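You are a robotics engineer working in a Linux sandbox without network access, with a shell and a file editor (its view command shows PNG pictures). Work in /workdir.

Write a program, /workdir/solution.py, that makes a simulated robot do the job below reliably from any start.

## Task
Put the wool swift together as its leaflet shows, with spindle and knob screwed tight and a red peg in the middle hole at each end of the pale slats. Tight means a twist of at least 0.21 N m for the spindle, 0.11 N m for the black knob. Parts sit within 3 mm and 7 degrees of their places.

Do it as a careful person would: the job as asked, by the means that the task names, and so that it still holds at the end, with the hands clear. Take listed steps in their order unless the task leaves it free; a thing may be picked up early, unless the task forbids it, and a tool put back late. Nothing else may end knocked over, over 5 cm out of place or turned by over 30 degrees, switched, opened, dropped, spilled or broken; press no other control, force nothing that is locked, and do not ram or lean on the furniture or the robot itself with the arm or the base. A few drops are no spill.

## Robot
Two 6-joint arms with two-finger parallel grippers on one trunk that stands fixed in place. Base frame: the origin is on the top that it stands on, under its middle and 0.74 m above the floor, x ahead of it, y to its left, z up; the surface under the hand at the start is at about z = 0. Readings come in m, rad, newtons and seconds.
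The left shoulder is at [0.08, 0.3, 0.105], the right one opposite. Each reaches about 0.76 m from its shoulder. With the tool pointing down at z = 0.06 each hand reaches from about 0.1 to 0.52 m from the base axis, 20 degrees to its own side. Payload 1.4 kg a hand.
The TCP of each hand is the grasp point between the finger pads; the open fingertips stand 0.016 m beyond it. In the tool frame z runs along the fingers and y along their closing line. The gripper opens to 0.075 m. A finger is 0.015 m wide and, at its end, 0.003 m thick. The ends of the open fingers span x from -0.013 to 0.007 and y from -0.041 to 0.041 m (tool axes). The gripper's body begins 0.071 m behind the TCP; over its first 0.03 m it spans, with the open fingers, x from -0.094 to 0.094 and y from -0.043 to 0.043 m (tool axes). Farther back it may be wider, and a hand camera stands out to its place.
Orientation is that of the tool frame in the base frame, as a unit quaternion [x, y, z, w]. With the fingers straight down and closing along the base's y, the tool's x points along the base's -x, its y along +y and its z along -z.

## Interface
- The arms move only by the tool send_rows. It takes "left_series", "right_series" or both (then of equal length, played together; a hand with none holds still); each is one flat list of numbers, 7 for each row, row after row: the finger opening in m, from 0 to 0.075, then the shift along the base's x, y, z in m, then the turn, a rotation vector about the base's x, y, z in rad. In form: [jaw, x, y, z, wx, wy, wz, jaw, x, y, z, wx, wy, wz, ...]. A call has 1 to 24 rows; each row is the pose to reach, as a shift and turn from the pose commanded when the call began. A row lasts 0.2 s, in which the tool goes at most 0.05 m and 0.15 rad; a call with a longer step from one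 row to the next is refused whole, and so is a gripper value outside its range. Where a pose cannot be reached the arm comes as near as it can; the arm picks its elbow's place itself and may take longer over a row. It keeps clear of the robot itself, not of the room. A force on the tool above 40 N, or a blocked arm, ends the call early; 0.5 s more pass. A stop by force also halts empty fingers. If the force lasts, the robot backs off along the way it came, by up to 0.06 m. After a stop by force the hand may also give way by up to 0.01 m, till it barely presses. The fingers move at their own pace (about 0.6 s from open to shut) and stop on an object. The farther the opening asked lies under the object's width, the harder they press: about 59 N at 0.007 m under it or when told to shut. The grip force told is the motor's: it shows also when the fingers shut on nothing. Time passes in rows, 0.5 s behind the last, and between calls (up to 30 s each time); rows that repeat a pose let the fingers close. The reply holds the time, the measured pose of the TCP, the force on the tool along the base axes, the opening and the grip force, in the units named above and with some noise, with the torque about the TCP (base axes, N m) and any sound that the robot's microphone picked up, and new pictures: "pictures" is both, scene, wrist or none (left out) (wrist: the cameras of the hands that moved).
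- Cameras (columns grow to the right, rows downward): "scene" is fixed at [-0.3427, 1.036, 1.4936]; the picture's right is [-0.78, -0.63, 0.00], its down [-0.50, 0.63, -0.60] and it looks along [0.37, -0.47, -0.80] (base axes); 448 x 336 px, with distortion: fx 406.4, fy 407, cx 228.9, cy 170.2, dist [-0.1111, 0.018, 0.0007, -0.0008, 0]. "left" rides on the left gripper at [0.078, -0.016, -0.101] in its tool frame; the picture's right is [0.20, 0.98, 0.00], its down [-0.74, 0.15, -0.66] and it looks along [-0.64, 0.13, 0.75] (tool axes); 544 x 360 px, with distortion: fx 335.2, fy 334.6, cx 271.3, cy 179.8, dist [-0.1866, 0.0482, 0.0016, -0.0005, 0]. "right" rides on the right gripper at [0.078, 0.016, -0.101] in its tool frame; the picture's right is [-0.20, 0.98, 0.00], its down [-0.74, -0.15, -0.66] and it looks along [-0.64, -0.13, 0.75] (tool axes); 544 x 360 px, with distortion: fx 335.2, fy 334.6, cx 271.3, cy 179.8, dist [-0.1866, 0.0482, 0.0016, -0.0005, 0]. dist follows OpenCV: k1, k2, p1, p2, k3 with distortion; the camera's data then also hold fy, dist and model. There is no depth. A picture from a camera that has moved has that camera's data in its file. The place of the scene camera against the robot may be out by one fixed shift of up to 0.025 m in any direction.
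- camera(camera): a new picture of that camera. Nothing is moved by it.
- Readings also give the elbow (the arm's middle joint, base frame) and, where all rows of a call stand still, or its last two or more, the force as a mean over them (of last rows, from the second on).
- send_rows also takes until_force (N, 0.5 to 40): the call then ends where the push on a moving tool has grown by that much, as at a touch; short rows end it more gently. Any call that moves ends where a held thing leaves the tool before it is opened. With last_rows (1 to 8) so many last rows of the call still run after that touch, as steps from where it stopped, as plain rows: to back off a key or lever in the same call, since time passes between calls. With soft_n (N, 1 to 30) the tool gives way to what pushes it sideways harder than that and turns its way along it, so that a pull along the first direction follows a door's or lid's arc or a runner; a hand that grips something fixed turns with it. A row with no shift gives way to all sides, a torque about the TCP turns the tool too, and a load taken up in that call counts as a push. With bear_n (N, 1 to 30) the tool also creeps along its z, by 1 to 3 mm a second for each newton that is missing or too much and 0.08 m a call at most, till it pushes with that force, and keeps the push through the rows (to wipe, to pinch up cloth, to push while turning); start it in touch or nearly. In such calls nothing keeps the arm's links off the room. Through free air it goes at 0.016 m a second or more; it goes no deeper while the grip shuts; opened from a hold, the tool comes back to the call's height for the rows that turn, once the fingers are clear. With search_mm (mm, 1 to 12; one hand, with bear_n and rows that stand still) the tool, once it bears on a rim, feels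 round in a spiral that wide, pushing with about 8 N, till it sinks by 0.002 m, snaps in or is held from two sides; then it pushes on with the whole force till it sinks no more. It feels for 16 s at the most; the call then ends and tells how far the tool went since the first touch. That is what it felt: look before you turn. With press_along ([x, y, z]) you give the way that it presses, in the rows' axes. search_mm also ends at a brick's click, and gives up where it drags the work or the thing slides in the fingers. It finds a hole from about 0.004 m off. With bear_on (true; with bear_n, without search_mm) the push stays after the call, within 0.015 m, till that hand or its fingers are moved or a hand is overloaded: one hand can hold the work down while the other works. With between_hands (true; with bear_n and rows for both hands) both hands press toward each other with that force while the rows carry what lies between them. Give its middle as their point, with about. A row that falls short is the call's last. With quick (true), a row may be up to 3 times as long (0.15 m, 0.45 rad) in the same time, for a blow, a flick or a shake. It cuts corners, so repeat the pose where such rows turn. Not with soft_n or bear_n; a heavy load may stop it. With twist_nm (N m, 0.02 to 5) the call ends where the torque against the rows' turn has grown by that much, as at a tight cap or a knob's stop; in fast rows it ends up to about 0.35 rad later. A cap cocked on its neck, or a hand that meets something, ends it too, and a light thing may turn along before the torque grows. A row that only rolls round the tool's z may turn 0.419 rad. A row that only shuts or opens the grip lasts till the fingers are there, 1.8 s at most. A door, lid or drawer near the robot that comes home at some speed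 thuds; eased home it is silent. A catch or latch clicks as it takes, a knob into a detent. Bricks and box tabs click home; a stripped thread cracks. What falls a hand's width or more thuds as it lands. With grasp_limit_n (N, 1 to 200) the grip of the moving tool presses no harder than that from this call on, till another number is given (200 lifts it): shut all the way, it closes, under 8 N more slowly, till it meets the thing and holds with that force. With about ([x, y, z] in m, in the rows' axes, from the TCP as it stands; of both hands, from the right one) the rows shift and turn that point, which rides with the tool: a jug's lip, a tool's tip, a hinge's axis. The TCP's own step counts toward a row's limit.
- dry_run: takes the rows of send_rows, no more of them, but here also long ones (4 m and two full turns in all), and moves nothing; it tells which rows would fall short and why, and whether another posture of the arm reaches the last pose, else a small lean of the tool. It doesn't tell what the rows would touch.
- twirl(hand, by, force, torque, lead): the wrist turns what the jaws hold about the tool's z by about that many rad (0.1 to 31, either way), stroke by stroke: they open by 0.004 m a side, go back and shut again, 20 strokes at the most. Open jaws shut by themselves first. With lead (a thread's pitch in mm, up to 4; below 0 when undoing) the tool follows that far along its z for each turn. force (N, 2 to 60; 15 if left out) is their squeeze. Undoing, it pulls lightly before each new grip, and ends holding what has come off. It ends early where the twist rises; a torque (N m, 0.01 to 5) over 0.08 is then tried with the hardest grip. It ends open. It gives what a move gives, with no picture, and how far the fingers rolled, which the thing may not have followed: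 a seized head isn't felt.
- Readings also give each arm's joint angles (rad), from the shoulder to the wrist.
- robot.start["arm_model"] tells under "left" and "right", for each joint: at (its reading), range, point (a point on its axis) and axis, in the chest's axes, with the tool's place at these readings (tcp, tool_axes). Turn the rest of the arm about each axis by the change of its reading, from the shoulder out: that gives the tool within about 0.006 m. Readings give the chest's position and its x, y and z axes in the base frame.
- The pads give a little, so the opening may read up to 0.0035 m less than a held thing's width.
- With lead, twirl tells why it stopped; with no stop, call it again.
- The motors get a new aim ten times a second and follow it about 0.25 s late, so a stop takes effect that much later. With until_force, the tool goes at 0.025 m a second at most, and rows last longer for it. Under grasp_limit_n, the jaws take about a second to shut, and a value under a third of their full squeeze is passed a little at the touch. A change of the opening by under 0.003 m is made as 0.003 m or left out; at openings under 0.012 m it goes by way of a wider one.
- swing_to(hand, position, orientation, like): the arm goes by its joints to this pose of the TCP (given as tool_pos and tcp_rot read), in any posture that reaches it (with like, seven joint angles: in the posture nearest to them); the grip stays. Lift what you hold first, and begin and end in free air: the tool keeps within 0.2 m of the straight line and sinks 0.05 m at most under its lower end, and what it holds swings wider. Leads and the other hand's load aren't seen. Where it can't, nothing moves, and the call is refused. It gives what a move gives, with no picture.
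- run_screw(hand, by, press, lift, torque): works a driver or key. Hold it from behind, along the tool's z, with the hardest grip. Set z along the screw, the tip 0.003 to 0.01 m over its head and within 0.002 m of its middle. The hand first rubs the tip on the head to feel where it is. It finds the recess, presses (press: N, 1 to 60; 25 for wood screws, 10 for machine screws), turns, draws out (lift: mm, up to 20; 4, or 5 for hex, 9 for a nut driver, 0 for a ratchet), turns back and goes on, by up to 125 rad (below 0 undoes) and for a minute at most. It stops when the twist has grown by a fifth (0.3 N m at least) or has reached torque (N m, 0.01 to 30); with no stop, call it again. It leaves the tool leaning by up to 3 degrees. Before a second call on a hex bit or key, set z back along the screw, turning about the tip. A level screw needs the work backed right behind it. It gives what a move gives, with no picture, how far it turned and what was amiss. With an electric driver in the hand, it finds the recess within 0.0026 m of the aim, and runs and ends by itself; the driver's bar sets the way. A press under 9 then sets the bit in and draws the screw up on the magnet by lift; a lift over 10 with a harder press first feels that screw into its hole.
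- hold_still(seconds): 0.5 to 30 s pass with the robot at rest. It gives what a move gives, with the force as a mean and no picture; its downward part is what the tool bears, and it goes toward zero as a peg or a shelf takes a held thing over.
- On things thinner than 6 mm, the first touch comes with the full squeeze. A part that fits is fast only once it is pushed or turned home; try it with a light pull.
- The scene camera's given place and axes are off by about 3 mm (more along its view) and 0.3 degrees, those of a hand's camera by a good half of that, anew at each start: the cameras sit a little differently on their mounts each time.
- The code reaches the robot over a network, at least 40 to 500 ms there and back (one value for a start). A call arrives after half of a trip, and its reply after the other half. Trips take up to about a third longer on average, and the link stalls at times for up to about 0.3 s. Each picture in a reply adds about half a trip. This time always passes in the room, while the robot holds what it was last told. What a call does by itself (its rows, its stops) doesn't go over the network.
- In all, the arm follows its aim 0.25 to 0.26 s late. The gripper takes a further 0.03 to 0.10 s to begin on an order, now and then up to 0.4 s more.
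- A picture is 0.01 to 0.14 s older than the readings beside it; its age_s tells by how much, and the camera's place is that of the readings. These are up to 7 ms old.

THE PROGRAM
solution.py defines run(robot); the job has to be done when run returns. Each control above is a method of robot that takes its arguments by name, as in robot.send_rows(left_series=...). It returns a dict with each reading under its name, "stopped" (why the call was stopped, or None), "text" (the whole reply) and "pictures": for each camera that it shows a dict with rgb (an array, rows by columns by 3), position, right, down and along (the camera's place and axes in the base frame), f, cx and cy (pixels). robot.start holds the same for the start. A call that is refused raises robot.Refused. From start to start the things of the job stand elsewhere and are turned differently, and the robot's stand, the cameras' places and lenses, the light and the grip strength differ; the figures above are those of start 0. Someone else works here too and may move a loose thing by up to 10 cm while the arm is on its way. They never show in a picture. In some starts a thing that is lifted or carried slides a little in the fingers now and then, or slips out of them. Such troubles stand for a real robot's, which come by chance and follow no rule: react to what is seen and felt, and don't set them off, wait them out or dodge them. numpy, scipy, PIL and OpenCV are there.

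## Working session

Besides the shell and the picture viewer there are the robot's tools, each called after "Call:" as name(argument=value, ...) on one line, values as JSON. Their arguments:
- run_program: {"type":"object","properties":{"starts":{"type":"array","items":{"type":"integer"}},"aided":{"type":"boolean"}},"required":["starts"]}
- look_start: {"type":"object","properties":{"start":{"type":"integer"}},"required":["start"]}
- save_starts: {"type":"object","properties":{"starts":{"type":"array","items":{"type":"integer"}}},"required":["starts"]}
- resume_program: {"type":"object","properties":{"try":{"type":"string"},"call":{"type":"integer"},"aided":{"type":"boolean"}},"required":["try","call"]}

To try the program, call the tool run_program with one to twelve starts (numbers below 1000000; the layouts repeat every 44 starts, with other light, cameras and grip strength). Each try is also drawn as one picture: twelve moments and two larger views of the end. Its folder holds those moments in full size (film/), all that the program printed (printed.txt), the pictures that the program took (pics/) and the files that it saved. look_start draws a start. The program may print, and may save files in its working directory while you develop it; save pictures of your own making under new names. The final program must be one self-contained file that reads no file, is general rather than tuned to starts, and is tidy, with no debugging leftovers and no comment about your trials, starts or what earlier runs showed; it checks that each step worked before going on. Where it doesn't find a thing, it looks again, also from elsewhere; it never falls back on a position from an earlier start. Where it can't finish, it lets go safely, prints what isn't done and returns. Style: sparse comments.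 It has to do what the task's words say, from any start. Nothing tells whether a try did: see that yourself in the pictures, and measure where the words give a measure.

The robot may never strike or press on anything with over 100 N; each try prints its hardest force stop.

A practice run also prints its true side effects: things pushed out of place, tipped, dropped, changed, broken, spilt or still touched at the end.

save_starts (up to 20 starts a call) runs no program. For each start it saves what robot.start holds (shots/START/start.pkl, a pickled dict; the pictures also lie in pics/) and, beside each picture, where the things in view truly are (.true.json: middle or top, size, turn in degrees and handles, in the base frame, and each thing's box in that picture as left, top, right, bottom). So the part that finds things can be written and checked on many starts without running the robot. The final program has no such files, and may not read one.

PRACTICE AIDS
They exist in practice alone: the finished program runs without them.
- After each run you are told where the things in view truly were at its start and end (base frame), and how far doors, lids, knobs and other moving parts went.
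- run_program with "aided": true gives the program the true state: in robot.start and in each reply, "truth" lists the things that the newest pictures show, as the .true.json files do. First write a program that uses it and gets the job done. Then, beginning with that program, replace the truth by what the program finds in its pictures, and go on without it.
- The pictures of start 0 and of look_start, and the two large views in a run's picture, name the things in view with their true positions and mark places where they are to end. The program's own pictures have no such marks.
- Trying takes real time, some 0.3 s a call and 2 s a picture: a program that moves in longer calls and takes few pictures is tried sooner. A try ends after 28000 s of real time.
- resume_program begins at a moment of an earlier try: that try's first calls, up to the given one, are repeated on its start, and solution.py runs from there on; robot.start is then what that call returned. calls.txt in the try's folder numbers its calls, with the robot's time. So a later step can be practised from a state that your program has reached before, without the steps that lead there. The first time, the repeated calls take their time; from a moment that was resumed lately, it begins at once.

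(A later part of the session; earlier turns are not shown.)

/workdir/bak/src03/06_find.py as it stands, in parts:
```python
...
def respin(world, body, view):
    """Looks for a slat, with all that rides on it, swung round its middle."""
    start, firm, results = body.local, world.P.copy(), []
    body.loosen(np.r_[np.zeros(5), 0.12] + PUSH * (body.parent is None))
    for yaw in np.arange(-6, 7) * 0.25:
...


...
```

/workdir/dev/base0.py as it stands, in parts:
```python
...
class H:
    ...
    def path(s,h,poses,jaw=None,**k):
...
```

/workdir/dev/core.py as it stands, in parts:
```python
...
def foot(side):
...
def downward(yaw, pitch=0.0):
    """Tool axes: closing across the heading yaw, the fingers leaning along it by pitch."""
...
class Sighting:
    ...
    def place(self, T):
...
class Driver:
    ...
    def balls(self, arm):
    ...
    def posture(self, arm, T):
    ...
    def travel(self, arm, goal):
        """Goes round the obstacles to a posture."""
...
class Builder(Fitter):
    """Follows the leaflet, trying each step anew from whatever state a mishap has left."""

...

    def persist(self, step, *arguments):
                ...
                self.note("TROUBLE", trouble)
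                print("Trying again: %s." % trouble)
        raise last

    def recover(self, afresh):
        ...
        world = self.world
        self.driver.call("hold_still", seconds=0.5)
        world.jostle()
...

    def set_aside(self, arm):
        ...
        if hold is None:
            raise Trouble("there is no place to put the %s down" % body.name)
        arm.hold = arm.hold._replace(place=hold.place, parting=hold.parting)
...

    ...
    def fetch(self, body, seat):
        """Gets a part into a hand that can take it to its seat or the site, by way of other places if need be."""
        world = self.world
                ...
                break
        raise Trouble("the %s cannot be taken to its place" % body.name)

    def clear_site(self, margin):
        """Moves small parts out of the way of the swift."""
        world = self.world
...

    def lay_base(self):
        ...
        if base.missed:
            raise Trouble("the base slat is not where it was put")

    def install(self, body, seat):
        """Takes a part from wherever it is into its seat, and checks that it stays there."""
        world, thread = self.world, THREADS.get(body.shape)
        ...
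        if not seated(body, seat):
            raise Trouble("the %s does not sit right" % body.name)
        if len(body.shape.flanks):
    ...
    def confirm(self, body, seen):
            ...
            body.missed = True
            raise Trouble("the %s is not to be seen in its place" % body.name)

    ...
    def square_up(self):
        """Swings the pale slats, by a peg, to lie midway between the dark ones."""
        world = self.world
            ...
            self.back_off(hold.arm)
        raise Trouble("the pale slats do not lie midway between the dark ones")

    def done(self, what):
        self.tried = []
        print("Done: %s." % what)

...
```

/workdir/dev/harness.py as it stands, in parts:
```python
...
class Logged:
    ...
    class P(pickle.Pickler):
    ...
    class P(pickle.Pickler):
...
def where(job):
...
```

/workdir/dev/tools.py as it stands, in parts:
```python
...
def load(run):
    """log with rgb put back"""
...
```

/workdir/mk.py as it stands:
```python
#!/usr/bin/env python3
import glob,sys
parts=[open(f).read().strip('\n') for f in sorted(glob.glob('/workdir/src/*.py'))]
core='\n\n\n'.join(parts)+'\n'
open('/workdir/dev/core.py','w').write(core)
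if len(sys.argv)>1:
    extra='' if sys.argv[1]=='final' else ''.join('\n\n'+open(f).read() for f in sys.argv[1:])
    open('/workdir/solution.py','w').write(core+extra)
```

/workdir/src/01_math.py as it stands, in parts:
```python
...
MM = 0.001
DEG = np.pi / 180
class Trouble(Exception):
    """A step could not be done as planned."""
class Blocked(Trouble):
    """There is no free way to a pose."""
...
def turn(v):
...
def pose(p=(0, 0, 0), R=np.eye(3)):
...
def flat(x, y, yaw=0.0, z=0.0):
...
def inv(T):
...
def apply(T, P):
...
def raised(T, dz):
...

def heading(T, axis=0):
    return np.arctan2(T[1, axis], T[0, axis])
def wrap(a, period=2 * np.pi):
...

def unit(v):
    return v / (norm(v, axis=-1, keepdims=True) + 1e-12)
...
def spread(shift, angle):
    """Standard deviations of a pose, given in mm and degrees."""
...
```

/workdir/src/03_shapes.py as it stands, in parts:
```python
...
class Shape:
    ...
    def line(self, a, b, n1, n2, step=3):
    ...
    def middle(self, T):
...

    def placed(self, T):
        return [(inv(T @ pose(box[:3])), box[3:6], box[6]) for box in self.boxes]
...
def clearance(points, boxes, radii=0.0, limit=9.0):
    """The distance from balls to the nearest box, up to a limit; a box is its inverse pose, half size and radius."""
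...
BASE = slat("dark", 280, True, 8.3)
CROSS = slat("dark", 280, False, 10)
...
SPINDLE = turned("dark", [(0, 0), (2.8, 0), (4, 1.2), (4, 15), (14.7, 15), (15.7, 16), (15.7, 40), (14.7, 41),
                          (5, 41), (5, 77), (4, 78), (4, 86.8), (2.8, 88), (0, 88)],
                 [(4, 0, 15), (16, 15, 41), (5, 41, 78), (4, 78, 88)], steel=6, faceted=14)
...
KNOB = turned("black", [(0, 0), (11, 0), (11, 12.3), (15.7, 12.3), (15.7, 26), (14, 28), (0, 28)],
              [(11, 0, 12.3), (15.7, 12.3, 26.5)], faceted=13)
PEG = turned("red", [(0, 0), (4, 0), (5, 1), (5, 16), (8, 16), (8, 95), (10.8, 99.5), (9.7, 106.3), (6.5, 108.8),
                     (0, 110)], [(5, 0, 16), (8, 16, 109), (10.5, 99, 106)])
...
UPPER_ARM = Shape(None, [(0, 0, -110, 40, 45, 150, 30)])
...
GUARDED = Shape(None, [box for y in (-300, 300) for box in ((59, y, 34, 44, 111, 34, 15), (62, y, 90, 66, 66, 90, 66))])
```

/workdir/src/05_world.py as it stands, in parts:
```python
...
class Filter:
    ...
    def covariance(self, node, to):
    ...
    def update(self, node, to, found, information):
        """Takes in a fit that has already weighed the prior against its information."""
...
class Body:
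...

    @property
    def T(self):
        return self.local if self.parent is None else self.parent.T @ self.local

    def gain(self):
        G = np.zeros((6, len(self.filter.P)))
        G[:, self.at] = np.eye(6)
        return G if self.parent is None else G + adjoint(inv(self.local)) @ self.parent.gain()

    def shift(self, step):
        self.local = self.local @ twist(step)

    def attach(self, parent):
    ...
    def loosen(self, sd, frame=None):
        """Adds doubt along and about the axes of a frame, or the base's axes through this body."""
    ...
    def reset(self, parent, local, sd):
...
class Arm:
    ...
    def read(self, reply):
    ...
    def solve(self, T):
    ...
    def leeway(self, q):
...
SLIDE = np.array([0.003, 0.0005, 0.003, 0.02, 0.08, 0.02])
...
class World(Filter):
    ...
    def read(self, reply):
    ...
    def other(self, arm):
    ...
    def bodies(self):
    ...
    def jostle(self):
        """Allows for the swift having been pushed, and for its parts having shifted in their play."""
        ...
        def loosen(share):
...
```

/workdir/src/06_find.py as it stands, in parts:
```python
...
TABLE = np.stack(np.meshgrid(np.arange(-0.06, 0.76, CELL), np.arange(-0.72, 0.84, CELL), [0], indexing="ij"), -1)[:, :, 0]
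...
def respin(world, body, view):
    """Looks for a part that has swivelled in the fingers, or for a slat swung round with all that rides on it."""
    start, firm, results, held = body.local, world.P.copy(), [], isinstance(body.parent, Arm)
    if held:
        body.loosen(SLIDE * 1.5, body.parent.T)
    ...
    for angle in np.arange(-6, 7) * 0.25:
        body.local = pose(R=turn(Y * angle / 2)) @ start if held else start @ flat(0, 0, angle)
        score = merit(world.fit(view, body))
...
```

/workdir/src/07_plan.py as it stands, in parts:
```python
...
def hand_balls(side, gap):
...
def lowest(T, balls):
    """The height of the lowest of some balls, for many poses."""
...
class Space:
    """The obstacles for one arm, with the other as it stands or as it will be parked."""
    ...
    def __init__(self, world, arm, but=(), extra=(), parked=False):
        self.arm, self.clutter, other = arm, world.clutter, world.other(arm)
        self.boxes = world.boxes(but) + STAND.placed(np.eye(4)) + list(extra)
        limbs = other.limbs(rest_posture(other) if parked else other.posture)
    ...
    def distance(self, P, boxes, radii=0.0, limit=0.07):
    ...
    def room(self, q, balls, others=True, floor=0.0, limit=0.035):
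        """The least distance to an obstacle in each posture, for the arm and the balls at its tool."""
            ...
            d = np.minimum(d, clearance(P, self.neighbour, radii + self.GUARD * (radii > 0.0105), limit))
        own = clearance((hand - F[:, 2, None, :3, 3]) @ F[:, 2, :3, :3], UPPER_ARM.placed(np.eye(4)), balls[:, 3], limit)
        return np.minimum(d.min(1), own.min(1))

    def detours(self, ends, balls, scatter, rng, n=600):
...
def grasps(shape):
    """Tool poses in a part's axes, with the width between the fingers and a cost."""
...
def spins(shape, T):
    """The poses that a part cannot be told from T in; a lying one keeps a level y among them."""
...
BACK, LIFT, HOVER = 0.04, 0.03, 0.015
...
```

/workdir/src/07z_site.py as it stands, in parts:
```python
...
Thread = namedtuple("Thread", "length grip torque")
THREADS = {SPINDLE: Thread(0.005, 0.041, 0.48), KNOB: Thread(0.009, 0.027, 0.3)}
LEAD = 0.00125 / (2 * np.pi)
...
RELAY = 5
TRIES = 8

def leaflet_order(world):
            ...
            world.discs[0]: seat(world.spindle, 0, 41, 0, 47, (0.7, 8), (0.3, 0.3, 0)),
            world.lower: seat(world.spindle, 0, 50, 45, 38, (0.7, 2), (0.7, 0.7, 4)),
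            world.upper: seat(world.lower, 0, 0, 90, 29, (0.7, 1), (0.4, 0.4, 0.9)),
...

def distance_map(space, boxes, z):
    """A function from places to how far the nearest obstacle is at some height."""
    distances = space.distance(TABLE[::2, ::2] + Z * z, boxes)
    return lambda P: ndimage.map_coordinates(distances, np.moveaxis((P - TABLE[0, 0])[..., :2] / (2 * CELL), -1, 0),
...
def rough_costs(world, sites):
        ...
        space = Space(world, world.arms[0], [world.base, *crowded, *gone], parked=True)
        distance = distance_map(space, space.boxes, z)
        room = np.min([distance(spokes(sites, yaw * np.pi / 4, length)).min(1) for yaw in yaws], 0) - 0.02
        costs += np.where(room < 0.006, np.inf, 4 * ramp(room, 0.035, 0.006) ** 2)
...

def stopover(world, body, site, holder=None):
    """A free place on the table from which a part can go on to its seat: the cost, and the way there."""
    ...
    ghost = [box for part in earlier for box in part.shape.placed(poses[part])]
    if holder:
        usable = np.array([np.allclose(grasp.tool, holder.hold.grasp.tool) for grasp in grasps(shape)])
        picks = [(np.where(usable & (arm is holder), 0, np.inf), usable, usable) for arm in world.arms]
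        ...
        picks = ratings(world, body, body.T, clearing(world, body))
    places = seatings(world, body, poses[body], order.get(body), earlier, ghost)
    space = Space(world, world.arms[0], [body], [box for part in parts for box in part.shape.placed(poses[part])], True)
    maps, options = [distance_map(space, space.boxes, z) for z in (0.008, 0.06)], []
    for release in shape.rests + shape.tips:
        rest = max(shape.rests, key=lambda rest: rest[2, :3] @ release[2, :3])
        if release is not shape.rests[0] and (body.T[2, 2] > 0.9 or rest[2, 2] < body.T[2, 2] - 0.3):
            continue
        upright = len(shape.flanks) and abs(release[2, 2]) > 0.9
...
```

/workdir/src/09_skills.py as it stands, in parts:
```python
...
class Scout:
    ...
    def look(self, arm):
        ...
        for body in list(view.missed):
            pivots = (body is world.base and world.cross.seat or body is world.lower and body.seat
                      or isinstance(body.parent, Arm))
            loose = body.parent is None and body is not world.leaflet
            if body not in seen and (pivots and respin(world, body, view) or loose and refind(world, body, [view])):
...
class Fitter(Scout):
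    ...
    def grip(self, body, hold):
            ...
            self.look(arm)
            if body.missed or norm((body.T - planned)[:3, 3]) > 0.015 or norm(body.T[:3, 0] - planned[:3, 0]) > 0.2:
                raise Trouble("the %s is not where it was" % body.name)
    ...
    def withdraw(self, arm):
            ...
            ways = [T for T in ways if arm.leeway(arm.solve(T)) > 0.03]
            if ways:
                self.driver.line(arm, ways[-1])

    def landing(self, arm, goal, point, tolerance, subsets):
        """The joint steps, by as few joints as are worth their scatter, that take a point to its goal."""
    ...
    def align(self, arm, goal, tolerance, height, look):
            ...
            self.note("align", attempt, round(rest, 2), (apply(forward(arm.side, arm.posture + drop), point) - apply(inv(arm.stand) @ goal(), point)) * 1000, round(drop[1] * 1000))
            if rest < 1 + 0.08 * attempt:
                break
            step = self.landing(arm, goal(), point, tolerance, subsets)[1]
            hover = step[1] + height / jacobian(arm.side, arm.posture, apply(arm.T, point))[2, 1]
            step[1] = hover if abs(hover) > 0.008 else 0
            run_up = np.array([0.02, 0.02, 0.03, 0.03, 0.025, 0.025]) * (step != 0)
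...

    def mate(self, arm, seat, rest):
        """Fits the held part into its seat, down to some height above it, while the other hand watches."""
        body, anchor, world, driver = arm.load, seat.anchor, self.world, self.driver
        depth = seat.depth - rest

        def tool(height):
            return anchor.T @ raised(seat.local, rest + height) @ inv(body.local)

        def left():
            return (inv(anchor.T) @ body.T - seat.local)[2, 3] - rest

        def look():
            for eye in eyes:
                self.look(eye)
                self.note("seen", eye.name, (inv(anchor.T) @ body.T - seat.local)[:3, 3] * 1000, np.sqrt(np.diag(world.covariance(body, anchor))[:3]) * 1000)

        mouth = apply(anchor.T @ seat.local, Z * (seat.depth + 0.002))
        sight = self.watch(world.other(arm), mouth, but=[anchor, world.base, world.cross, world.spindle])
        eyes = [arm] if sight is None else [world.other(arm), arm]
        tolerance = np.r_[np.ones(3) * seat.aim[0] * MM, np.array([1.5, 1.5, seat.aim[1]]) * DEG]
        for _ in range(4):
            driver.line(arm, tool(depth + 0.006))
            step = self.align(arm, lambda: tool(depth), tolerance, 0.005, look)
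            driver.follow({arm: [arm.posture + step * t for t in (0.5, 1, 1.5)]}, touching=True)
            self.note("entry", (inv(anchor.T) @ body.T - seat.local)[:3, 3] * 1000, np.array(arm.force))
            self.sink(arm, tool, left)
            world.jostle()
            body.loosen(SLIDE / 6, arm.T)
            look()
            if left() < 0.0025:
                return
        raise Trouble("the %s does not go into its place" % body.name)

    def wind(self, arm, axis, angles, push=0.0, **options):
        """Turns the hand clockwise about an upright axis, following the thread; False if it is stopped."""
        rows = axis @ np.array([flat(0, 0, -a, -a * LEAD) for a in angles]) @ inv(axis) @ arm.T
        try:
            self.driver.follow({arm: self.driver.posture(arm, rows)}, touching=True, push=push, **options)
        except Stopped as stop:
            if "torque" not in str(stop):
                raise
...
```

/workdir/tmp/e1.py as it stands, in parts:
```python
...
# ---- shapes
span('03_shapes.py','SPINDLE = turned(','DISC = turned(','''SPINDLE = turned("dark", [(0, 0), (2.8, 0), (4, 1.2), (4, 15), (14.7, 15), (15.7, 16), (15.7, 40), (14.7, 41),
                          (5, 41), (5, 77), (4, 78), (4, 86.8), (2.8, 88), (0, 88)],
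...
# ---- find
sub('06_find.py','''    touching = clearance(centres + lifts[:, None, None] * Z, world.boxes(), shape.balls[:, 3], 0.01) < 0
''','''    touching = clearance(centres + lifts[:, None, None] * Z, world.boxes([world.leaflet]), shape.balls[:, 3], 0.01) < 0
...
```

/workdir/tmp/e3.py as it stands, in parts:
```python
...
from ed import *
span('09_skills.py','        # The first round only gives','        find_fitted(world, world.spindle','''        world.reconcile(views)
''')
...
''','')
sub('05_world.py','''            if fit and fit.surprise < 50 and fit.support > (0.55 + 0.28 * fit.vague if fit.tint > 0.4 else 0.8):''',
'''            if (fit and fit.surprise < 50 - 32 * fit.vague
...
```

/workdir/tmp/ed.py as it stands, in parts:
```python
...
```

```bash
cd /workdir && export OMP_NUM_THREADS=1 && cp -r src bak/src04 && cat > tmp/e4.py <<'E'
import sys; sys.path.insert(0,'tmp')
from ed import *
# guard
sub('07_plan.py','''        own = clearance((hand - F[:, 2, None, :3, 3]) @ F[:, 2, :3, :3], UPPER_ARM.placed(np.eye(4)), balls[:, 3], limit)
        return np.minimum(d.min(1), own.min(1))
''','''        own = clearance((hand - F[:, 2, None, :3, 3]) @ F[:, 2, :3, :3], UPPER_ARM.placed(), balls[:, 3], limit)
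        feet = clearance(hand, GUARDED.placed(), balls[:, 3], limit)
        return np.hstack([d, own, feet]).min(1)
''')
sub('07_plan.py','STAND.placed(np.eye(4))','STAND.placed()')
sub('03_shapes.py','def placed(self, T):','def placed(self, T=np.eye(4)):')
sub('07z_site.py','''def distance_map(space, boxes, z):
    """A function from places to how far the nearest obstacle is at some height."""
    distances = space.distance(TABLE[::2, ::2] + Z * z, boxes)''','''def distance_map(space, z):
    """A function from places to how far the nearest obstacle is at some height."""
    distances = space.distance(TABLE[::2, ::2] + Z * z, space.boxes + GUARDED.placed())''')
sub('07z_site.py','distance_map(space, space.boxes, z)\n        room','distance_map(space, z)\n        room')
sub('07z_site.py','distance_map(space, space.boxes, z) for z','distance_map(space, z) for z')
sub('07z_site.py','THREADS = {SPINDLE: Thread(0.005, 0.041, 0.48), KNOB: Thread(0.009, 0.027, 0.3)}','THREADS = {SPINDLE: Thread(0.005, 0.041, 0.42), KNOB: Thread(0.008, 0.027, 0.25)}')
sub('07z_site.py','TRIES = 8','TRIES = 9')
sub('07z_site.py','(0.7, 2), (0.7, 0.7, 4)','(0.7, 2), (1.5, 1.5, 6)')
span('07z_site.py','    if holder:\n','    places = seatings(world, body, poses[body]','    picks = takings(world, body)\n')
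sub('07z_site.py','def stopover(world, body, site, holder=None):','''def takings(world, body):
    """The ratings for taking a part from where it is; a held one has only the grasp that it is in."""
    if not body.held:
        return ratings(world, body, body.T, clearing(world, body))
    used = np.array([np.allclose(grasp.tool, body.parent.hold.grasp.tool) for grasp in grasps(body.shape)])
    return [(np.where(used & (arm is body.parent), 0, np.inf), used, used) for arm in world.arms]


def stopover(world, body, site):''')
sub('07z_site.py','''        if release is not shape.rests[0] and (body.T[2, 2] > 0.9 or rest[2, 2] < body.T[2, 2] - 0.3):
''','''        if release is not shape.rests[0] and shape is not PEG and not rest[2, 2] + 0.3 > body.T[2, 2] < 0.9:
''')
sub('05_world.py','''    def gain(self):
        G = np.zeros((6, len(self.filter.P)))
        G[:, self.at] = np.eye(6)''','''    @property
    def held(self):
        return isinstance(self.parent, Arm)

    @property
    def lost(self):
        return not self.held and (self.missed or not self.known)

    def gain(self):
        G = np.zeros((6, len(self.filter.P)))
        G[:, self.at] = np.eye(6)''')
sub('06_find.py','''    start, firm, results, held = body.local, world.P.copy(), [], isinstance(body.parent, Arm)
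    if held:''','''    start, firm, results = body.local, world.P.copy(), []
    if body.held:''')
sub('06_find.py','@ start if held else','@ start if body.held else')
sub('09_skills.py','''            pivots = (body is world.base and world.cross.seat or body is world.lower and body.seat
                      or isinstance(body.parent, Arm))
''','''            pivots = body is world.base and world.cross.seat or body is world.lower and body.seat or body.held
''')
sub('01_math.py','''def heading(T, axis=0):''','''def displaced(T, before):
    return norm((T - before)[:3, 3]) > 0.015 or norm((T - before)[:3, 0]) > 0.2


def about(axis, angles, lead=0.0):
    """Turns about the z of a frame, rising by lead for each radian."""
    return axis @ np.array([flat(0, 0, angle, angle * lead) for angle in angles]) @ inv(axis)


def heading(T, axis=0):''')
sub('09_skills.py','''            if body.missed or norm((body.T - planned)[:3, 3]) > 0.015 or norm(body.T[:3, 0] - planned[:3, 0]) > 0.2:''','''            if body.missed or displaced(body.T, planned):''')
sub('09_skills.py','''            if ways:
                self.driver.line(arm, ways[-1])
''','''            if ways:
                with contextlib.suppress(Stopped):
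                    self.driver.line(arm, ways[-1])
''')
sub('09_skills.py','''            if rest < 1 + 0.08 * attempt:
                break
''','''            if rest < 1 + 0.08 * attempt:
                break
            if norm(apply(goal(), point) - apply(arm.T, point)) > 0.03:
                raise Trouble("the %s is far from its place" % arm.load.name)
''')
span('09_skills.py','    def mate(self, arm, seat, rest):',None,'''    def mate(self, arm, seat, rest):
        """Fits the held part into its seat, down to some height above it, while the other hand watches."""
        body, anchor, world, driver = arm.load, seat.anchor, self.world, self.driver
        depth = seat.depth - rest

        def tool(height):
            return anchor.T @ raised(seat.local, rest + height) @ inv(body.local)

        def offset():
            return (inv(anchor.T) @ body.T - seat.local)[:3, 3] - Z * rest

        def look():
            for eye in eyes:
                self.look(eye)
                self.note("seen", eye.name, offset() * 1000, np.sqrt(np.diag(world.covariance(body, anchor))[:3]) * 1000)
            if not self.gripping(arm):
                raise Trouble("the %s has slipped out of the fingers" % body.name)
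            if anchor.missed or world.base.missed or norm(offset()[:2]) > 0.03:
                raise Trouble("the %s is not where it was" % anchor.name)

        mouth = apply(anchor.T @ seat.local, Z * (seat.depth + 0.002))
        sight = self.watch(world.other(arm), mouth, but=[anchor, world.base, world.cross, world.spindle])
        eyes = [arm] if sight is None else [world.other(arm), arm]
        tolerance = np.r_[np.ones(3) * seat.aim[0] * MM, np.array([1.5, 1.5, seat.aim[1]]) * DEG]
        if anchor.missed or world.base.missed or norm(offset()[:2]) > 0.02:
            raise Trouble("the %s is not where it was" % anchor.name)
        for _ in range(4):
            driver.line(arm, tool(depth + 0.006))
            step = self.align(arm, lambda: tool(depth), tolerance, 0.005, look)
            driver.follow({arm: [arm.posture + step * t for t in (0.5, 1, 1.5)]}, touching=True)
            self.note("entry", offset() * 1000, np.array(arm.force))
            self.sink(arm, tool, lambda: offset()[2])
            world.jostle()
            body.loosen(SLIDE / 6, arm.T)
            look()
            if offset()[2] < 0.0025 and norm(offset()[:2]) < 0.004 and not body.missed:
                return
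            driver.line(arm, raised(arm.T, max(depth + 0.006 - offset()[2], 0.003)))
        raise Trouble("the %s does not go into its place" % body.name)

    def wind(self, arm, tools, push, **options):
        """Turns the hand through some poses, bearing down; False if the torque stops it."""
        try:
            self.driver.follow({arm: self.driver.posture(arm, tools)}, touching=True, push=push, **options)
        except Stopped as stop:
            if "torque" not in str(stop):
                raise
            return False
        return True

    def start_thread(self, arm, axis):
        """Gives the held part a first turn, as far as the hand can, so that it stays on when let go."""
        tools = about(axis, np.arange(1, 25) * -0.1, LEAD) @ arm.T
        q = arm.solve(tools)
        ok = arm.leeway(q) > 0.1
        ok[ok] = Space(self.world, arm, [arm.load]).room(q[ok], hand_balls(arm.side, arm.hold.parting)) > 0.002
        tools = tools[np.cumprod(ok) > 0]
        self.note("start thread", len(tools))
        if len(tools):
            self.wind(arm, np.vstack([tools, tools[-1:]]), [5] * len(tools) + [0], twist_nm=0.2)

    def twist_on(self, arm, axis, span, torque, near, idle):
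        """One clockwise stroke, in shorter steps as the torque rises over the idle readings; True once it is tight."""
        start, angle, step, strain = arm.T, 0, 0.08, 0
        while angle < span and strain < 2:
            end, watched = min(angle + step, span), {"twist_nm": 0.3} if step > 0.3 else {}
            angles = np.linspace(angle, end, int((end - angle) / 0.142) + 2)[1:]
            if self.wind(arm, about(axis, -angles, LEAD) @ start, BEARING, **watched):
                angle, share = end, (arm.torque[2] - min(np.median(idle), 0.15)) / torque
                idle += [arm.torque[2]] * (not near)
            else:
                angle, share, near = clockwise(start, arm.T), 0.65, True
            self.note("tighten", angle, clockwise(start, arm.T), arm.torque[2], arm.force[2], share)
            strain += 1 if share > 1 else 0.25 * (share > 0.7)
            step = np.interp(share, (0.4, 0.65, 1), (0.3, 0.08, 0.03)) if near or share > 0.5 else span
        self.driver.follow({arm: [arm.posture]}, touching=True)
        return strain >= 2

    def screw(self, body, seat):
        """Screws a part that stands in its thread home and tight, stroke by stroke."""
        world, driver, thread, idle = self.world, self.driver, THREADS[body.shape], [0.1]

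        def axis():
            return pose(apply(seat.anchor.T, seat.local[:3, 3]))

        def height():
            return (body.T - axis())[2, 3]

        def grip(yaw):
            return axis() @ pose(Z * (height() + thread.grip), downward(yaw))

        sweeps = {arm: stroke(Space(world, arm, parked=True), grip(0)[:3, 3]) for arm in world.arms}
        arm = max(sweeps, key=lambda arm: -np.diff(sweeps[arm])[0] - norm(axis()[:3, 3] - foot(arm.side)))
        first, last = sweeps[arm]
        if first - last < 0.6:
            raise Trouble("neither hand can turn the %s" % body.name)
        self.park(world.other(arm))
        arm.jaw = 0.056
        driver.travel(arm, driver.posture(arm, raised(grip(first), 0.003)))
        for _ in range(int(1.6 * thread.length / LEAD / (first - last)) + 6):
            world.jostle()
            body.loosen(np.r_[0.2 * MM, 0.2 * MM, 0.4 * MM, 0.3 * DEG, 0.3 * DEG, 0])
            self.look(arm)
            self.note("stroke", first - last, (inv(seat.anchor.T) @ body.T - seat.local)[:3, 3] * 1000, (arm.T - grip(first))[:3, 3] * 1000, world.base.T[:2, 3] * 1000, heading(world.base.T) / DEG)
            if body.missed or displaced(arm.T, grip(first)):
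                raise Trouble("the %s is not where it was" % body.name)
            if norm((arm.T - grip(first))[:3, 3]) > 0.002:
                driver.line(arm, grip(first))
            driver.jaws(arm, 0)
            if abs(arm.gap - 0.031) > 0.004:
                raise Trouble("the fingers missed the %s" % body.name)
            before = arm.T
            tight = self.twist_on(arm, axis(), first - last, thread.torque, height() < 0.0013, idle)
            turned = clockwise(before, arm.T)
            self.note("  turned", turned, np.array(arm.torque), np.array(arm.force))
            body.local = raised(body.local, -turned * LEAD)
            driver.jaws(arm, 0.056)
            if tight:
                world.jostle()
                self.withdraw(arm)
                return
            yaws = np.linspace(first - turned, first, 12)[1:]
            driver.follow({arm: driver.posture(arm, np.array([grip(yaw) for yaw in yaws]))}, quick=True)
        raise Trouble("the %s does not get tight" % body.name)
''')
sub('01_math.py','''def unit(v):''','''def clockwise(start, T):
    """How far a pose has turned clockwise, up to three quarters of a turn."""
    return wrap(heading(start) - heading(T) - 1.5) + 1.5


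def unit(v):''')
E
python3 tmp/e4.py
cat > src/10_task.py <<'E'
# ---------------------------------------------------------------- the job

MISHAPS = (Trouble, np.linalg.LinAlgError)


def seated(body, seat):
    """Whether a part lies in its seat, as far as the cameras have seen; pegs rock with their slats."""
    if body.lost or body.parent is not seat.anchor:
        return False
    offset = inv(seat.local) @ body.local
    allowed = np.array([4, 4, 6] if body.shape is PEG else [2.5, 2.5, 2.5]) * MM
    return norm(offset[:3, 3] / allowed) < 1 and offset[2, 2] > np.cos(5 * DEG)


class Builder(Fitter):
    """Follows the leaflet, trying each step anew from whatever state a mishap has left."""

    def __init__(self, robot):
        super().__init__(robot)
        self.site, self.tried, self.fallen = None, [], []

    def persist(self, step, *arguments):
        self.tried = []
        for attempt in range(TRIES):
            try:
                if attempt:
                    self.free_hands(attempt % 3 == 0)
                while self.fallen:
                    self.locate(self.fallen.pop())
                return step(*arguments)
            except MISHAPS as mishap:
                last = mishap
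                self.note("TROUBLE", mishap)
                print("Trying again: %s." % mishap)
        raise last

    def free_hands(self, wholly):
        """Takes the hands out from among things; wholly, they also put down what they hold."""
        world = self.world
        self.driver.call("hold_still", seconds=0.5)
        world.jostle()
        for arm in world.arms:
            if arm.load and not self.gripping(arm):
                arm.load.attach(None)
                self.fallen.append(arm.load)
                arm.load.known, arm.load = False, None
            if not arm.load and not arm.jaw:
                self.driver.jaws(arm, max(arm.gap + 0.015, arm.hold.parting))
        for arm in sorted(world.arms, key=lambda arm: bool(arm.load)):
            self.withdraw(arm)
            if world.other(arm).load:
                self.park(arm)
        if wholly:
            with contextlib.suppress(Blocked):
                self.set_aside()

    def set_aside(self, but=None):
        """Puts what the hands hold down on a free place."""
        for arm in self.world.arms:
            if arm.load not in (None, but):
                self.park(self.world.other(arm))
                _, hold = stopover(self.world, arm.load, self.site)
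                if hold is None:
                    raise Blocked("there is no place to put the %s down" % arm.load.name)
                arm.hold = arm.hold._replace(place=hold.place, parting=hold.parting)
                self.put(arm, hold.place @ inv(hold.grasp.tool))

    def move(self, body, hold):
        self.pick(body, hold)
        self.put(hold.arm, hold.place @ inv(hold.grasp.tool))

    def fetch(self, body, seat):
        """Gets a part into a hand that can take it to its seat or the site, by way of other places if need be."""
        def worth(hold):
            return hold.cost + sum(1.5 for arm, tool in self.tried
                                   if arm is hold.arm and np.allclose(tool, hold.grasp.tool))

        world = self.world
        self.set_aside(body)
        for _ in range(6):
            if body.lost:
                self.locate(body)
            places = seatings(world, body, seat.anchor.T @ seat.local if seat else self.site, seat)
            way = min(holds(world, body, takings(world, body), places), key=worth, default=None)
            if body.held and way:
                way.arm.hold = way.arm.hold._replace(place=way.place, parting=way.parting)
                return way.arm
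            if body.held:
                self.set_aside()
                continue
            direct = worth(way) if way else np.inf
            cost, detour = stopover(world, body, self.site) if direct > RELAY else (np.inf, None)
            self.note("fetch", body.name, direct, cost)
            if cost + 2 < direct:
                self.move(body, detour)
            elif way:
                self.note("hold", way.arm.name, way.grasp.tool[:3, 3] * 1000, np.arctan2(way.grasp.tool[0, 2], -way.grasp.tool[2, 2]), way.gap)
                self.tried.append((way.arm, way.grasp.tool))
                self.pick(body, way)
                return way.arm
            else:
                body.missed = True
                break
        raise Trouble("the %s cannot be taken to its place" % body.name)

    def clear_site(self, margin):
        """Moves small parts out of the way of the swift."""
        world = self.world
        for body, crowded in in_the_way(world, np.array([(*self.site[:2, 3], heading(self.site))]), margin).items():
            if crowded[0] and not any(arm.load for arm in world.arms):
                if body.lost:
                    self.locate(body)
                hold = stopover(world, body, self.site)[1]
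                if hold:
                    self.move(body, hold)

    def lay_base(self):
        world, base = self.world, self.world.base
        self.set_aside()
        if base.lost:
            self.locate(base)
        self.site = choose_site(world)
        self.note("site", self.site[:2, 3] * 1000, heading(self.site) / DEG)
        self.clear_site(0.042)
        if norm(self.site - base.T) > 0.05:
            self.put(self.fetch(base, None), self.site)
        if base.lost:
            raise Trouble("the base slat is not where it was put")
        self.site = base.T

    def regain_base(self):
        """Finds the base slat if it has been moved; while it is bare, its site is then chosen anew."""
        world, base, cross, sights = self.world, self.world.base, self.world.cross, []
        for _ in range(3):
            if base.known and base.missed and not base.held:
                sight, _ = self.inspect(base.T[:3, 3], 0.36, world.bodies(), sights)
                sights += [sight] * (sight is not None)
        covered = cross.parent is base or not cross.held and clearance(
            apply(base.T, BASE.balls[:, :3]), CROSS.placed(cross.T), BASE.balls[:, 3]).min() < 0
        if base.held or not covered and (base.lost or displaced(base.T, self.site)):
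            self.lay_base()
        elif not base.known:
            self.locate(base)
        self.site = base.T

    def install(self, body, seat):
        """Takes a part from wherever it is into its seat, and checks that it stays there."""
        world, thread = self.world, THREADS.get(body.shape)
        self.regain_base()
        if body.lost:
            self.locate(body)
        offset = (body.local - seat.local)[:3, 3]
        started = thread and body.parent is seat.anchor and norm(offset[:2]) < 0.002 and offset[2] < seat.depth
        if not started and not seated(body, seat):
            self.clear_site(0.028)
            self.insert(self.fetch(body, seat), seat, thread)
        if thread:
            self.screw(body, seat)
            self.confirm(body)
        self.note("placed", body.name, (body.local - seat.local)[:3, 3] * 1000, np.arccos(min(body.local[2, 2], 1)) / DEG, heading(body.local) / DEG)
        if not seated(body, seat):
            raise Trouble("the %s does not sit right" % body.name)
        if len(body.shape.flanks):
            body.reset(seat.anchor, seat.local, seat.play)
        body.seat = seat._replace(local=min(spins(body.shape, seat.local), key=lambda T: norm(T - body.local)))
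        self.done(body.name)

    def insert(self, arm, seat, thread):
        """Carries the held part to its seat, fits it and lets it go."""
        world, body, anchor = self.world, arm.load, seat.anchor.T
        if world.base.missed or displaced(world.base.T, self.site):
            raise Trouble("the base slat is not where it was")
        turned = seat._replace(local=inv(anchor) @ self.carry(arm, anchor @ seat.local, seat.depth + HOVER))
        self.mate(arm, turned, thread.length if thread else 0)
        if thread and arm.T[2, 2] < -0.85:
            self.park(world.other(arm))
            self.start_thread(arm, pose(apply(seat.anchor.T, seat.local[:3, 3])))
        self.let_go(arm)
        released = inv(seat.anchor.T) @ body.T
        height = np.clip((released - seat.local)[2, 3], 0, thread.length) if thread else 0
        body.reset(seat.anchor, flat(0, 0, heading(released)) + pose(seat.local[:3, 3] + Z * height) - np.eye(4),
                   spread(np.array([0.6, 0.6, 3 if body.shape is PEG else 1.5]), 1))
        world.jostle()
        self.confirm(body, self.back_off(arm))

    def confirm(self, body, seen=()):
        """Looks from other sides till a part has been seen where it should be; returns what was seen last."""
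        sights = []
        for _ in range(3):
            if body not in seen:
                sight, seen = self.inspect(body.shape.middle(body.T), 0.24, [body], sights)
                sights += [sight] * (sight is not None)
        if body not in seen:
            body.missed = True
            raise Trouble("the %s is not to be seen in its place" % body.name)
        return seen

    def stack(self, index):
        world = self.world
        if not world.discs[0].known and world.discs[1].known:
            world.discs.reverse()
        self.install(*list(leaflet_order(world).items())[index])

    def add_peg(self):
        """Fills the hole that is hardest to reach, with a stray peg if there is one."""
        world = self.world
        loose = [peg for peg in world.pegs if not peg.seat]
        if world.lower.missed:
            self.confirm(world.lower)
        if len(loose) < 4 and abs(self.skew()) > 15 * DEG and not any(peg.held for peg in loose):
            self.square_up()
        for peg in loose:
            if peg.lost:
                self.locate(peg)
        loose = [peg for peg in loose if peg.held] or [peg for peg in loose if peg.parent is not world.block] or loose
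        picks, options = {peg: takings(world, peg) for peg in loose}, []
        for seat in list(leaflet_order(world).values())[-4:]:
            T = seat.anchor.T @ seat.local
            filling = next((peg for peg in world.pegs if not peg.held and norm((peg.T - T)[:3, 3]) < 0.012), None)
            if filling is None:
                places = seatings(world, loose[0], T, seat)
                costs = [min(cheapest(holds(world, peg, picks[peg], places)), 50) + 5 * peg.T[0, 3] for peg in loose]
                options.append((min(costs) * (min(costs) < 50) + 10 * T[0, 3] - 10 * (min(costs) >= 50),
                                loose[np.argmin(costs)], seat))
            elif not filling.seat and not any(peg.held for peg in loose):
                return self.install(filling, seat)
        self.install(*max(options, key=lambda option: option[0])[1:])

    def skew(self):
        return wrap(heading(self.world.lower.local) - np.pi / 4, np.pi / 2)

    def square_up(self):
        """Swings the pale slats, by a peg, to lie midway between the dark ones."""
        world = self.world
        for _ in range(6):
            self.confirm(world.lower)
            self.note("square", self.skew() / DEG)
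            if abs(self.skew()) < 3 * DEG:
                return
            angle = -np.clip(self.skew(), -0.35, 0.35)
            hold, peg, shifts = handle(world, about(world.spindle.T, np.linspace(0, angle, 3 + int(abs(angle) / 0.035))))
            self.grip(peg, hold)
            self.driver.follow({hold.arm: self.driver.posture(hold.arm, shifts @ hold.arm.T)}, touching=True)
            world.lower.local = world.lower.local @ flat(0, 0, angle)
            self.let_go(hold.arm)
            world.jostle()
            self.back_off(hold.arm)
        raise Trouble("the pale slats do not lie midway between the dark ones")

    def review(self):
        """Looks the pegs over; one that has left its hole counts as not done."""
        seen = {}
        self.world.jostle()
        for peg in self.world.pegs:
            with contextlib.suppress(Trouble):
                seen.update(self.confirm(peg, seen))
            if not seated(peg, peg.seat):
                peg.seat = None
        return all(peg.seat for peg in self.world.pegs)

    def done(self, what):
        print("Done: %s." % what)

    def build(self):
        world = self.world
        if world.heights is None:  # dev
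            self.survey()
            self.done("survey")  # dev
        if self.site is None:  # dev
            self.persist(self.lay_base)
            self.done(world.base.name)
        for index in range(7):
            if not list(leaflet_order(world))[index].seat:  # dev
                self.persist(self.stack, index)
        for _ in range(3):
            while not all(peg.seat for peg in world.pegs):
                self.persist(self.add_peg)
            self.persist(self.square_up)
            if self.review():
                return
        raise Trouble("the pegs do not stay in their holes")

    def retire(self):
        """Leaves the hands empty and clear; what finds no free place is lowered onto what is under it."""
        for _ in range(3):
            with contextlib.suppress(*MISHAPS):
                self.free_hands(True)
                break
        for arm in self.world.arms:
            if arm.load:
                with contextlib.suppress(*MISHAPS):
                    self.driver.line(arm, raised(arm.T, -lowest(arm.T[None], self.driver.balls(arm))[0]), until_force=15)
                arm.load.attach(None)
                self.let_go(arm)
        for arm in self.world.arms * 2:
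            with contextlib.suppress(*MISHAPS):
                self.withdraw(arm)
                self.park(arm)


def run(robot):
    builder = Builder(robot)
    try:
        builder.build()
        print("The wool swift is put together.")
    except MISHAPS as mishap:
        undone = [body.name for body in leaflet_order(builder.world) if not body.seat]
        print("Giving up: %s. Not done: %s." % (mishap, ", ".join(undone) or "setting the pale slats square"))
    finally:
        builder.retire()
E
cat >> src/07z_site.py <<'E'


def handle(world, swings):
    """The best hold on a peg for taking the pale slats through some swings, that peg and its shifts."""
    ways = []
    for peg in (peg for peg in world.pegs if peg.seat):
        shifts = np.array([pose((swing @ peg.T - peg.T)[:3, 3]) for swing in swings])
        rated = ratings(world, peg, peg.T, 0)
        for hold in holds(world, peg, rated, rated):
            q = hold.arm.solve(shifts @ hold.pick)
            space = Space(world, hold.arm, [world.lower, world.upper, peg], parked=True)
            if hold.arm.leeway(q).min() > 0.08 and space.room(q, hand_balls(hold.arm.side, hold.gap)).min() > 0.003:
                ways.append((hold, peg, shifts))
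    if not ways:
        raise Blocked("neither hand can swing the pale slats")
    return min(ways, key=lambda way: way[0].cost)
E
cat tmp/mock.py
```

```text
from tw import *
import core,traceback
VERB=os.environ.get('V')
class MD(Driver):
    def __init__(s,w):
        s.world=w; s.rows=0; s.low=9
        for a in w.arms: a.jaw=0.075; a.gap=0.075; a.force=a.torque=[0,0,1]
    def call(s,*a,**k): pass
    def follow(s,paths,touching=False,push=0,**k):
        for a,p in paths.items():
            s.rows+=len(p)+5; a.q=np.array(p[-1])-a.bend(np.array(p[-1]))
            if a.jaw: a.gap=a.jaw
            a.shift(0)
    def jaws(s,a,o):
        a.jaw=o; a.gap=o or (0.031 if s.screwing else a.hold.grasp.width)
class MB(Builder):
    def __init__(s,w):
        s.world=w; s.driver=MD(w); s.site=None; s.tried=[]; s.fallen=[]; s.log=[]; s.pics=0; s.driver.screwing=False
    def note(s,*a):
        if VERB and a[0] not in ('seen','sink','settle','align','entry','  turned','tighten','grip','stroke'): print('  ',*a)
        if a[0]=='TROUBLE': s.log.append('T:'+str(a[1]))
    def done(s,w): s.tried=[]
    def look(s,a): s.pics+=1; return {b:1 for b in s.world.bodies()}
    def move(s,b,h): s.log.append("relay "+b.name); super().move(b,h)
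    def check_grasp(s,*a): pass
    def sink(s,a,tool,left): s.driver.line(a,tool(0)); return True
    def locate(s,b):
        s.log.append("locate "+b.name); b.missed=False
    def watch(s,a,*r,**k):
        x=super().watch(a,*r,**k)
        if x is None: s.log.append('noview')
        return x
    def screw(s,b,seat):
        s.driver.screwing=(b,seat); s.n=0
        try: super().screw(b,seat)
        finally: s.driver.screwing=False; s.log.append(f'{s.n}strokes')
    def wind(s,a,axis,angles,*r,**k):
        if s.driver.screwing:
            b,seat=s.driver.screwing; left=(b.local-seat.local)[2,3]/LEAD; s.n+=1
            if left<angles[-1]: super().wind(a,axis,[max(left,0.01)]); return False
        return super().wind(a,axis,angles,*r,**k)
def fill(w):
    rng=np.random.default_rng(1)
    for b in [w.spindle,*w.discs,w.knob]:
        while not b.known:
            T=flat(rng.uniform(0.1,0.45),rng.uniform(-0.35,0.1),rng.uniform(0,6))@b.shape.rests[0]
            sp=Space(w,w.arms[0])
            if sp.distance(apply(T,b.shape.balls[:,:3]),sp.boxes).min()>0.03: b.reset(None,T,spread(1,1))
def restore(path):
    SH={k:v for k,v in vars(core).items() if isinstance(v,Shape)}
    class U(pickle.Unpickler):
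        def persistent_load(s,p): return {'shape':SH,'class':vars(core),'robot':{'':None},'none':{'':None}}[p[0]][p[1]]
    return U(open(path,'rb')).load()[1]
_route=Space.route
def route(sp,goal,balls,rng):
    try: return _route(sp,goal,balls,rng)
    except Blocked:
        if os.environ.get('B'):
            a=sp.arm; e=np.array([a.posture,goal]); T=a.stand@forward(a.side,e)
            print('BLOCKED',a.name,a.load and a.load.name,T[:,:3,3]*1000,T[:,2,:3],'room',sp.room(e,balls)*1000,sp.room(e,balls,False)*1000,e,a.leeway(e))
            pickle.dump((sp,goal,balls),open('tmp/blk%s.pkl'%os.environ['B'],'wb')); raise SystemExit
        raise
Space.route=route
if __name__=='__main__':
    import io,contextlib
    for s in sys.argv[1:]:
        if s.isdigit(): w=truth_world(int(s)); fill(w)
        else:
            w=restore(s).world
            for a in w.arms: a.q=rest_posture(a); a.shift(0)
        j=MB(w); t=time.time()
        try:
            with contextlib.redirect_stdout(sys.stdout if VERB or os.environ.get("B") else io.StringIO()): j.build()
            r='ok'
        except Trouble as e: r='FAIL '+str(e)
        except Exception: r=traceback.format_exc()[-700:]
        L=[f'{k}x{len(list(g))}' if False else k for k,g in itertools.groupby(j.log)]
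        print(s,r,f'{time.time()-t:.0f}s rows {j.driver.rows} pics {j.pics}',L,flush=True)
```

```bash
cd /workdir && export OMP_NUM_THREADS=1 && cat > tmp/e5.py <<'E'
import sys; sys.path.insert(0,'tmp')
from ed import *
sub('07z_site.py','''        if release is not shape.rests[0] and shape is not PEG and not rest[2, 2] + 0.3 > body.T[2, 2] < 0.9:
''','''        righting = body.T[2, 2] < min(0.9, rest[2, 2] + 0.3)
        if not (release is shape.rests[0] or shape is PEG or righting):
''')
sub('10_task.py','''flat(0, 0, heading(released)) + pose(seat.local[:3, 3] + Z * height) - np.eye(4),''','''pose(seat.local[:3, 3] + Z * height, turn(Z * heading(released))),''')
sub('10_task.py','''                costs = [min(cheapest(holds(world, peg, picks[peg], places)), 50) + 5 * peg.T[0, 3] for peg in loose]
                options.append((min(costs) * (min(costs) < 50) + 10 * T[0, 3] - 10 * (min(costs) >= 50),
                                loose[np.argmin(costs)], seat))
''','''                costs = [cheapest(holds(world, peg, picks[peg], places)) + 5 * peg.T[0, 3] for peg in loose]
                easiest = min(cost.min() for cost, _, _ in places)
                rank = min(costs) + 10 * T[0, 3] if np.isfinite(min(costs)) else -easiest
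                options.append((rank, loose[np.argmin(costs)], seat))
''')
sub('09_skills.py','''        if anchor.missed or world.base.missed or norm(offset()[:2]) > 0.02:
''','''        if anchor.missed or world.base.missed or displaced(arm.T, tool(offset()[2])):
''')
s=open('tmp/mock.py').read()
i=s.index('    def wind('); j=s.index('def fill')
s=s[:i]+'''    def twist_on(s,a,axis,span,*r):
        b,seat=s.driver.screwing; left=(b.local-seat.local)[2,3]/LEAD; s.n+=1
        s.wind(a,about(axis,[-max(min(left,span),0.01)],LEAD)@a.T,0)
        return left<span
'''+s[j:]
s=s.replace("j.build()\n","j.build(); j.retire()\n")
open('tmp/mock.py','w').write(s)
E
python3 tmp/e5.py; ./mk.py; (timeout 560 python3 tmp/mock.py 7 8 14 17 18 > tmp/o1.txt 2>&1 & timeout 560 python3 tmp/mock.py 29 31 34 37 42 > tmp/o2.txt 2>&1; wait); cat tmp/o1.txt tmp/o2.txt
```

```text
7 ok 38s rows 2479 pics 124 ['9strokes', 'noview', '13strokes', 'noview']
8 FAIL the knob cannot be taken to its place 41s rows 1335 pics 73 ['9strokes', 'T:the knob cannot be taken to its place', 'locate knob', 'T:the knob cannot be taken to its place', 'locate knob', 'T:the knob cannot be taken to its place', 'locate knob', 'T:the knob cannot be taken to its place', 'locate knob', 'T:the knob cannot be taken to its place', 'locate knob', 'T:the knob cannot be taken to its place', 'locate knob', 'T:the knob cannot be taken to its place', 'locate knob', 'T:the knob cannot be taken to its place', 'locate knob', 'T:the knob cannot be taken to its place']
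14 ok 49s rows 2647 pics 128 ['9strokes', 'noview', '13strokes', 'noview']
17 ok 51s rows 2695 pics 128 ['9strokes', 'noview', '13strokes', 'noview']
18 ok 34s rows 2641 pics 128 ['noview', '9strokes', 'noview', '13strokes', 'noview']
29 FAIL the knob cannot be taken to its place 50s rows 1401 pics 74 ['relay spindle', 'noview', '9strokes', 'T:the knob cannot be taken to its place', 'locate knob', 'T:the knob cannot be taken to its place', 'locate knob', 'T:the knob cannot be taken to its place', 'locate knob', 'T:the knob cannot be taken to its place', 'locate knob', 'T:the knob cannot be taken to its place', 'locate knob', 'T:the knob cannot be taken to its place', 'locate knob', 'T:the knob cannot be taken to its place', 'locate knob', 'T:the knob cannot be taken to its place', 'locate knob', 'T:the knob cannot be taken to its place']
31 ok 53s rows 2780 pics 131 ['relay disc', '9strokes', 'noview', '13strokes', 'noview']
34 ok 57s rows 2758 pics 127 ['relay spindle', '9strokes', 'noview', '13strokes', 'noview']
37 ok 43s rows 2477 pics 122 ['noview', '9strokes', 'noview', '13strokes', 'noview']
42 ok 31s rows 2445 pics 122 ['noview', '9strokes', 'noview', '13strokes', 'noview']
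```

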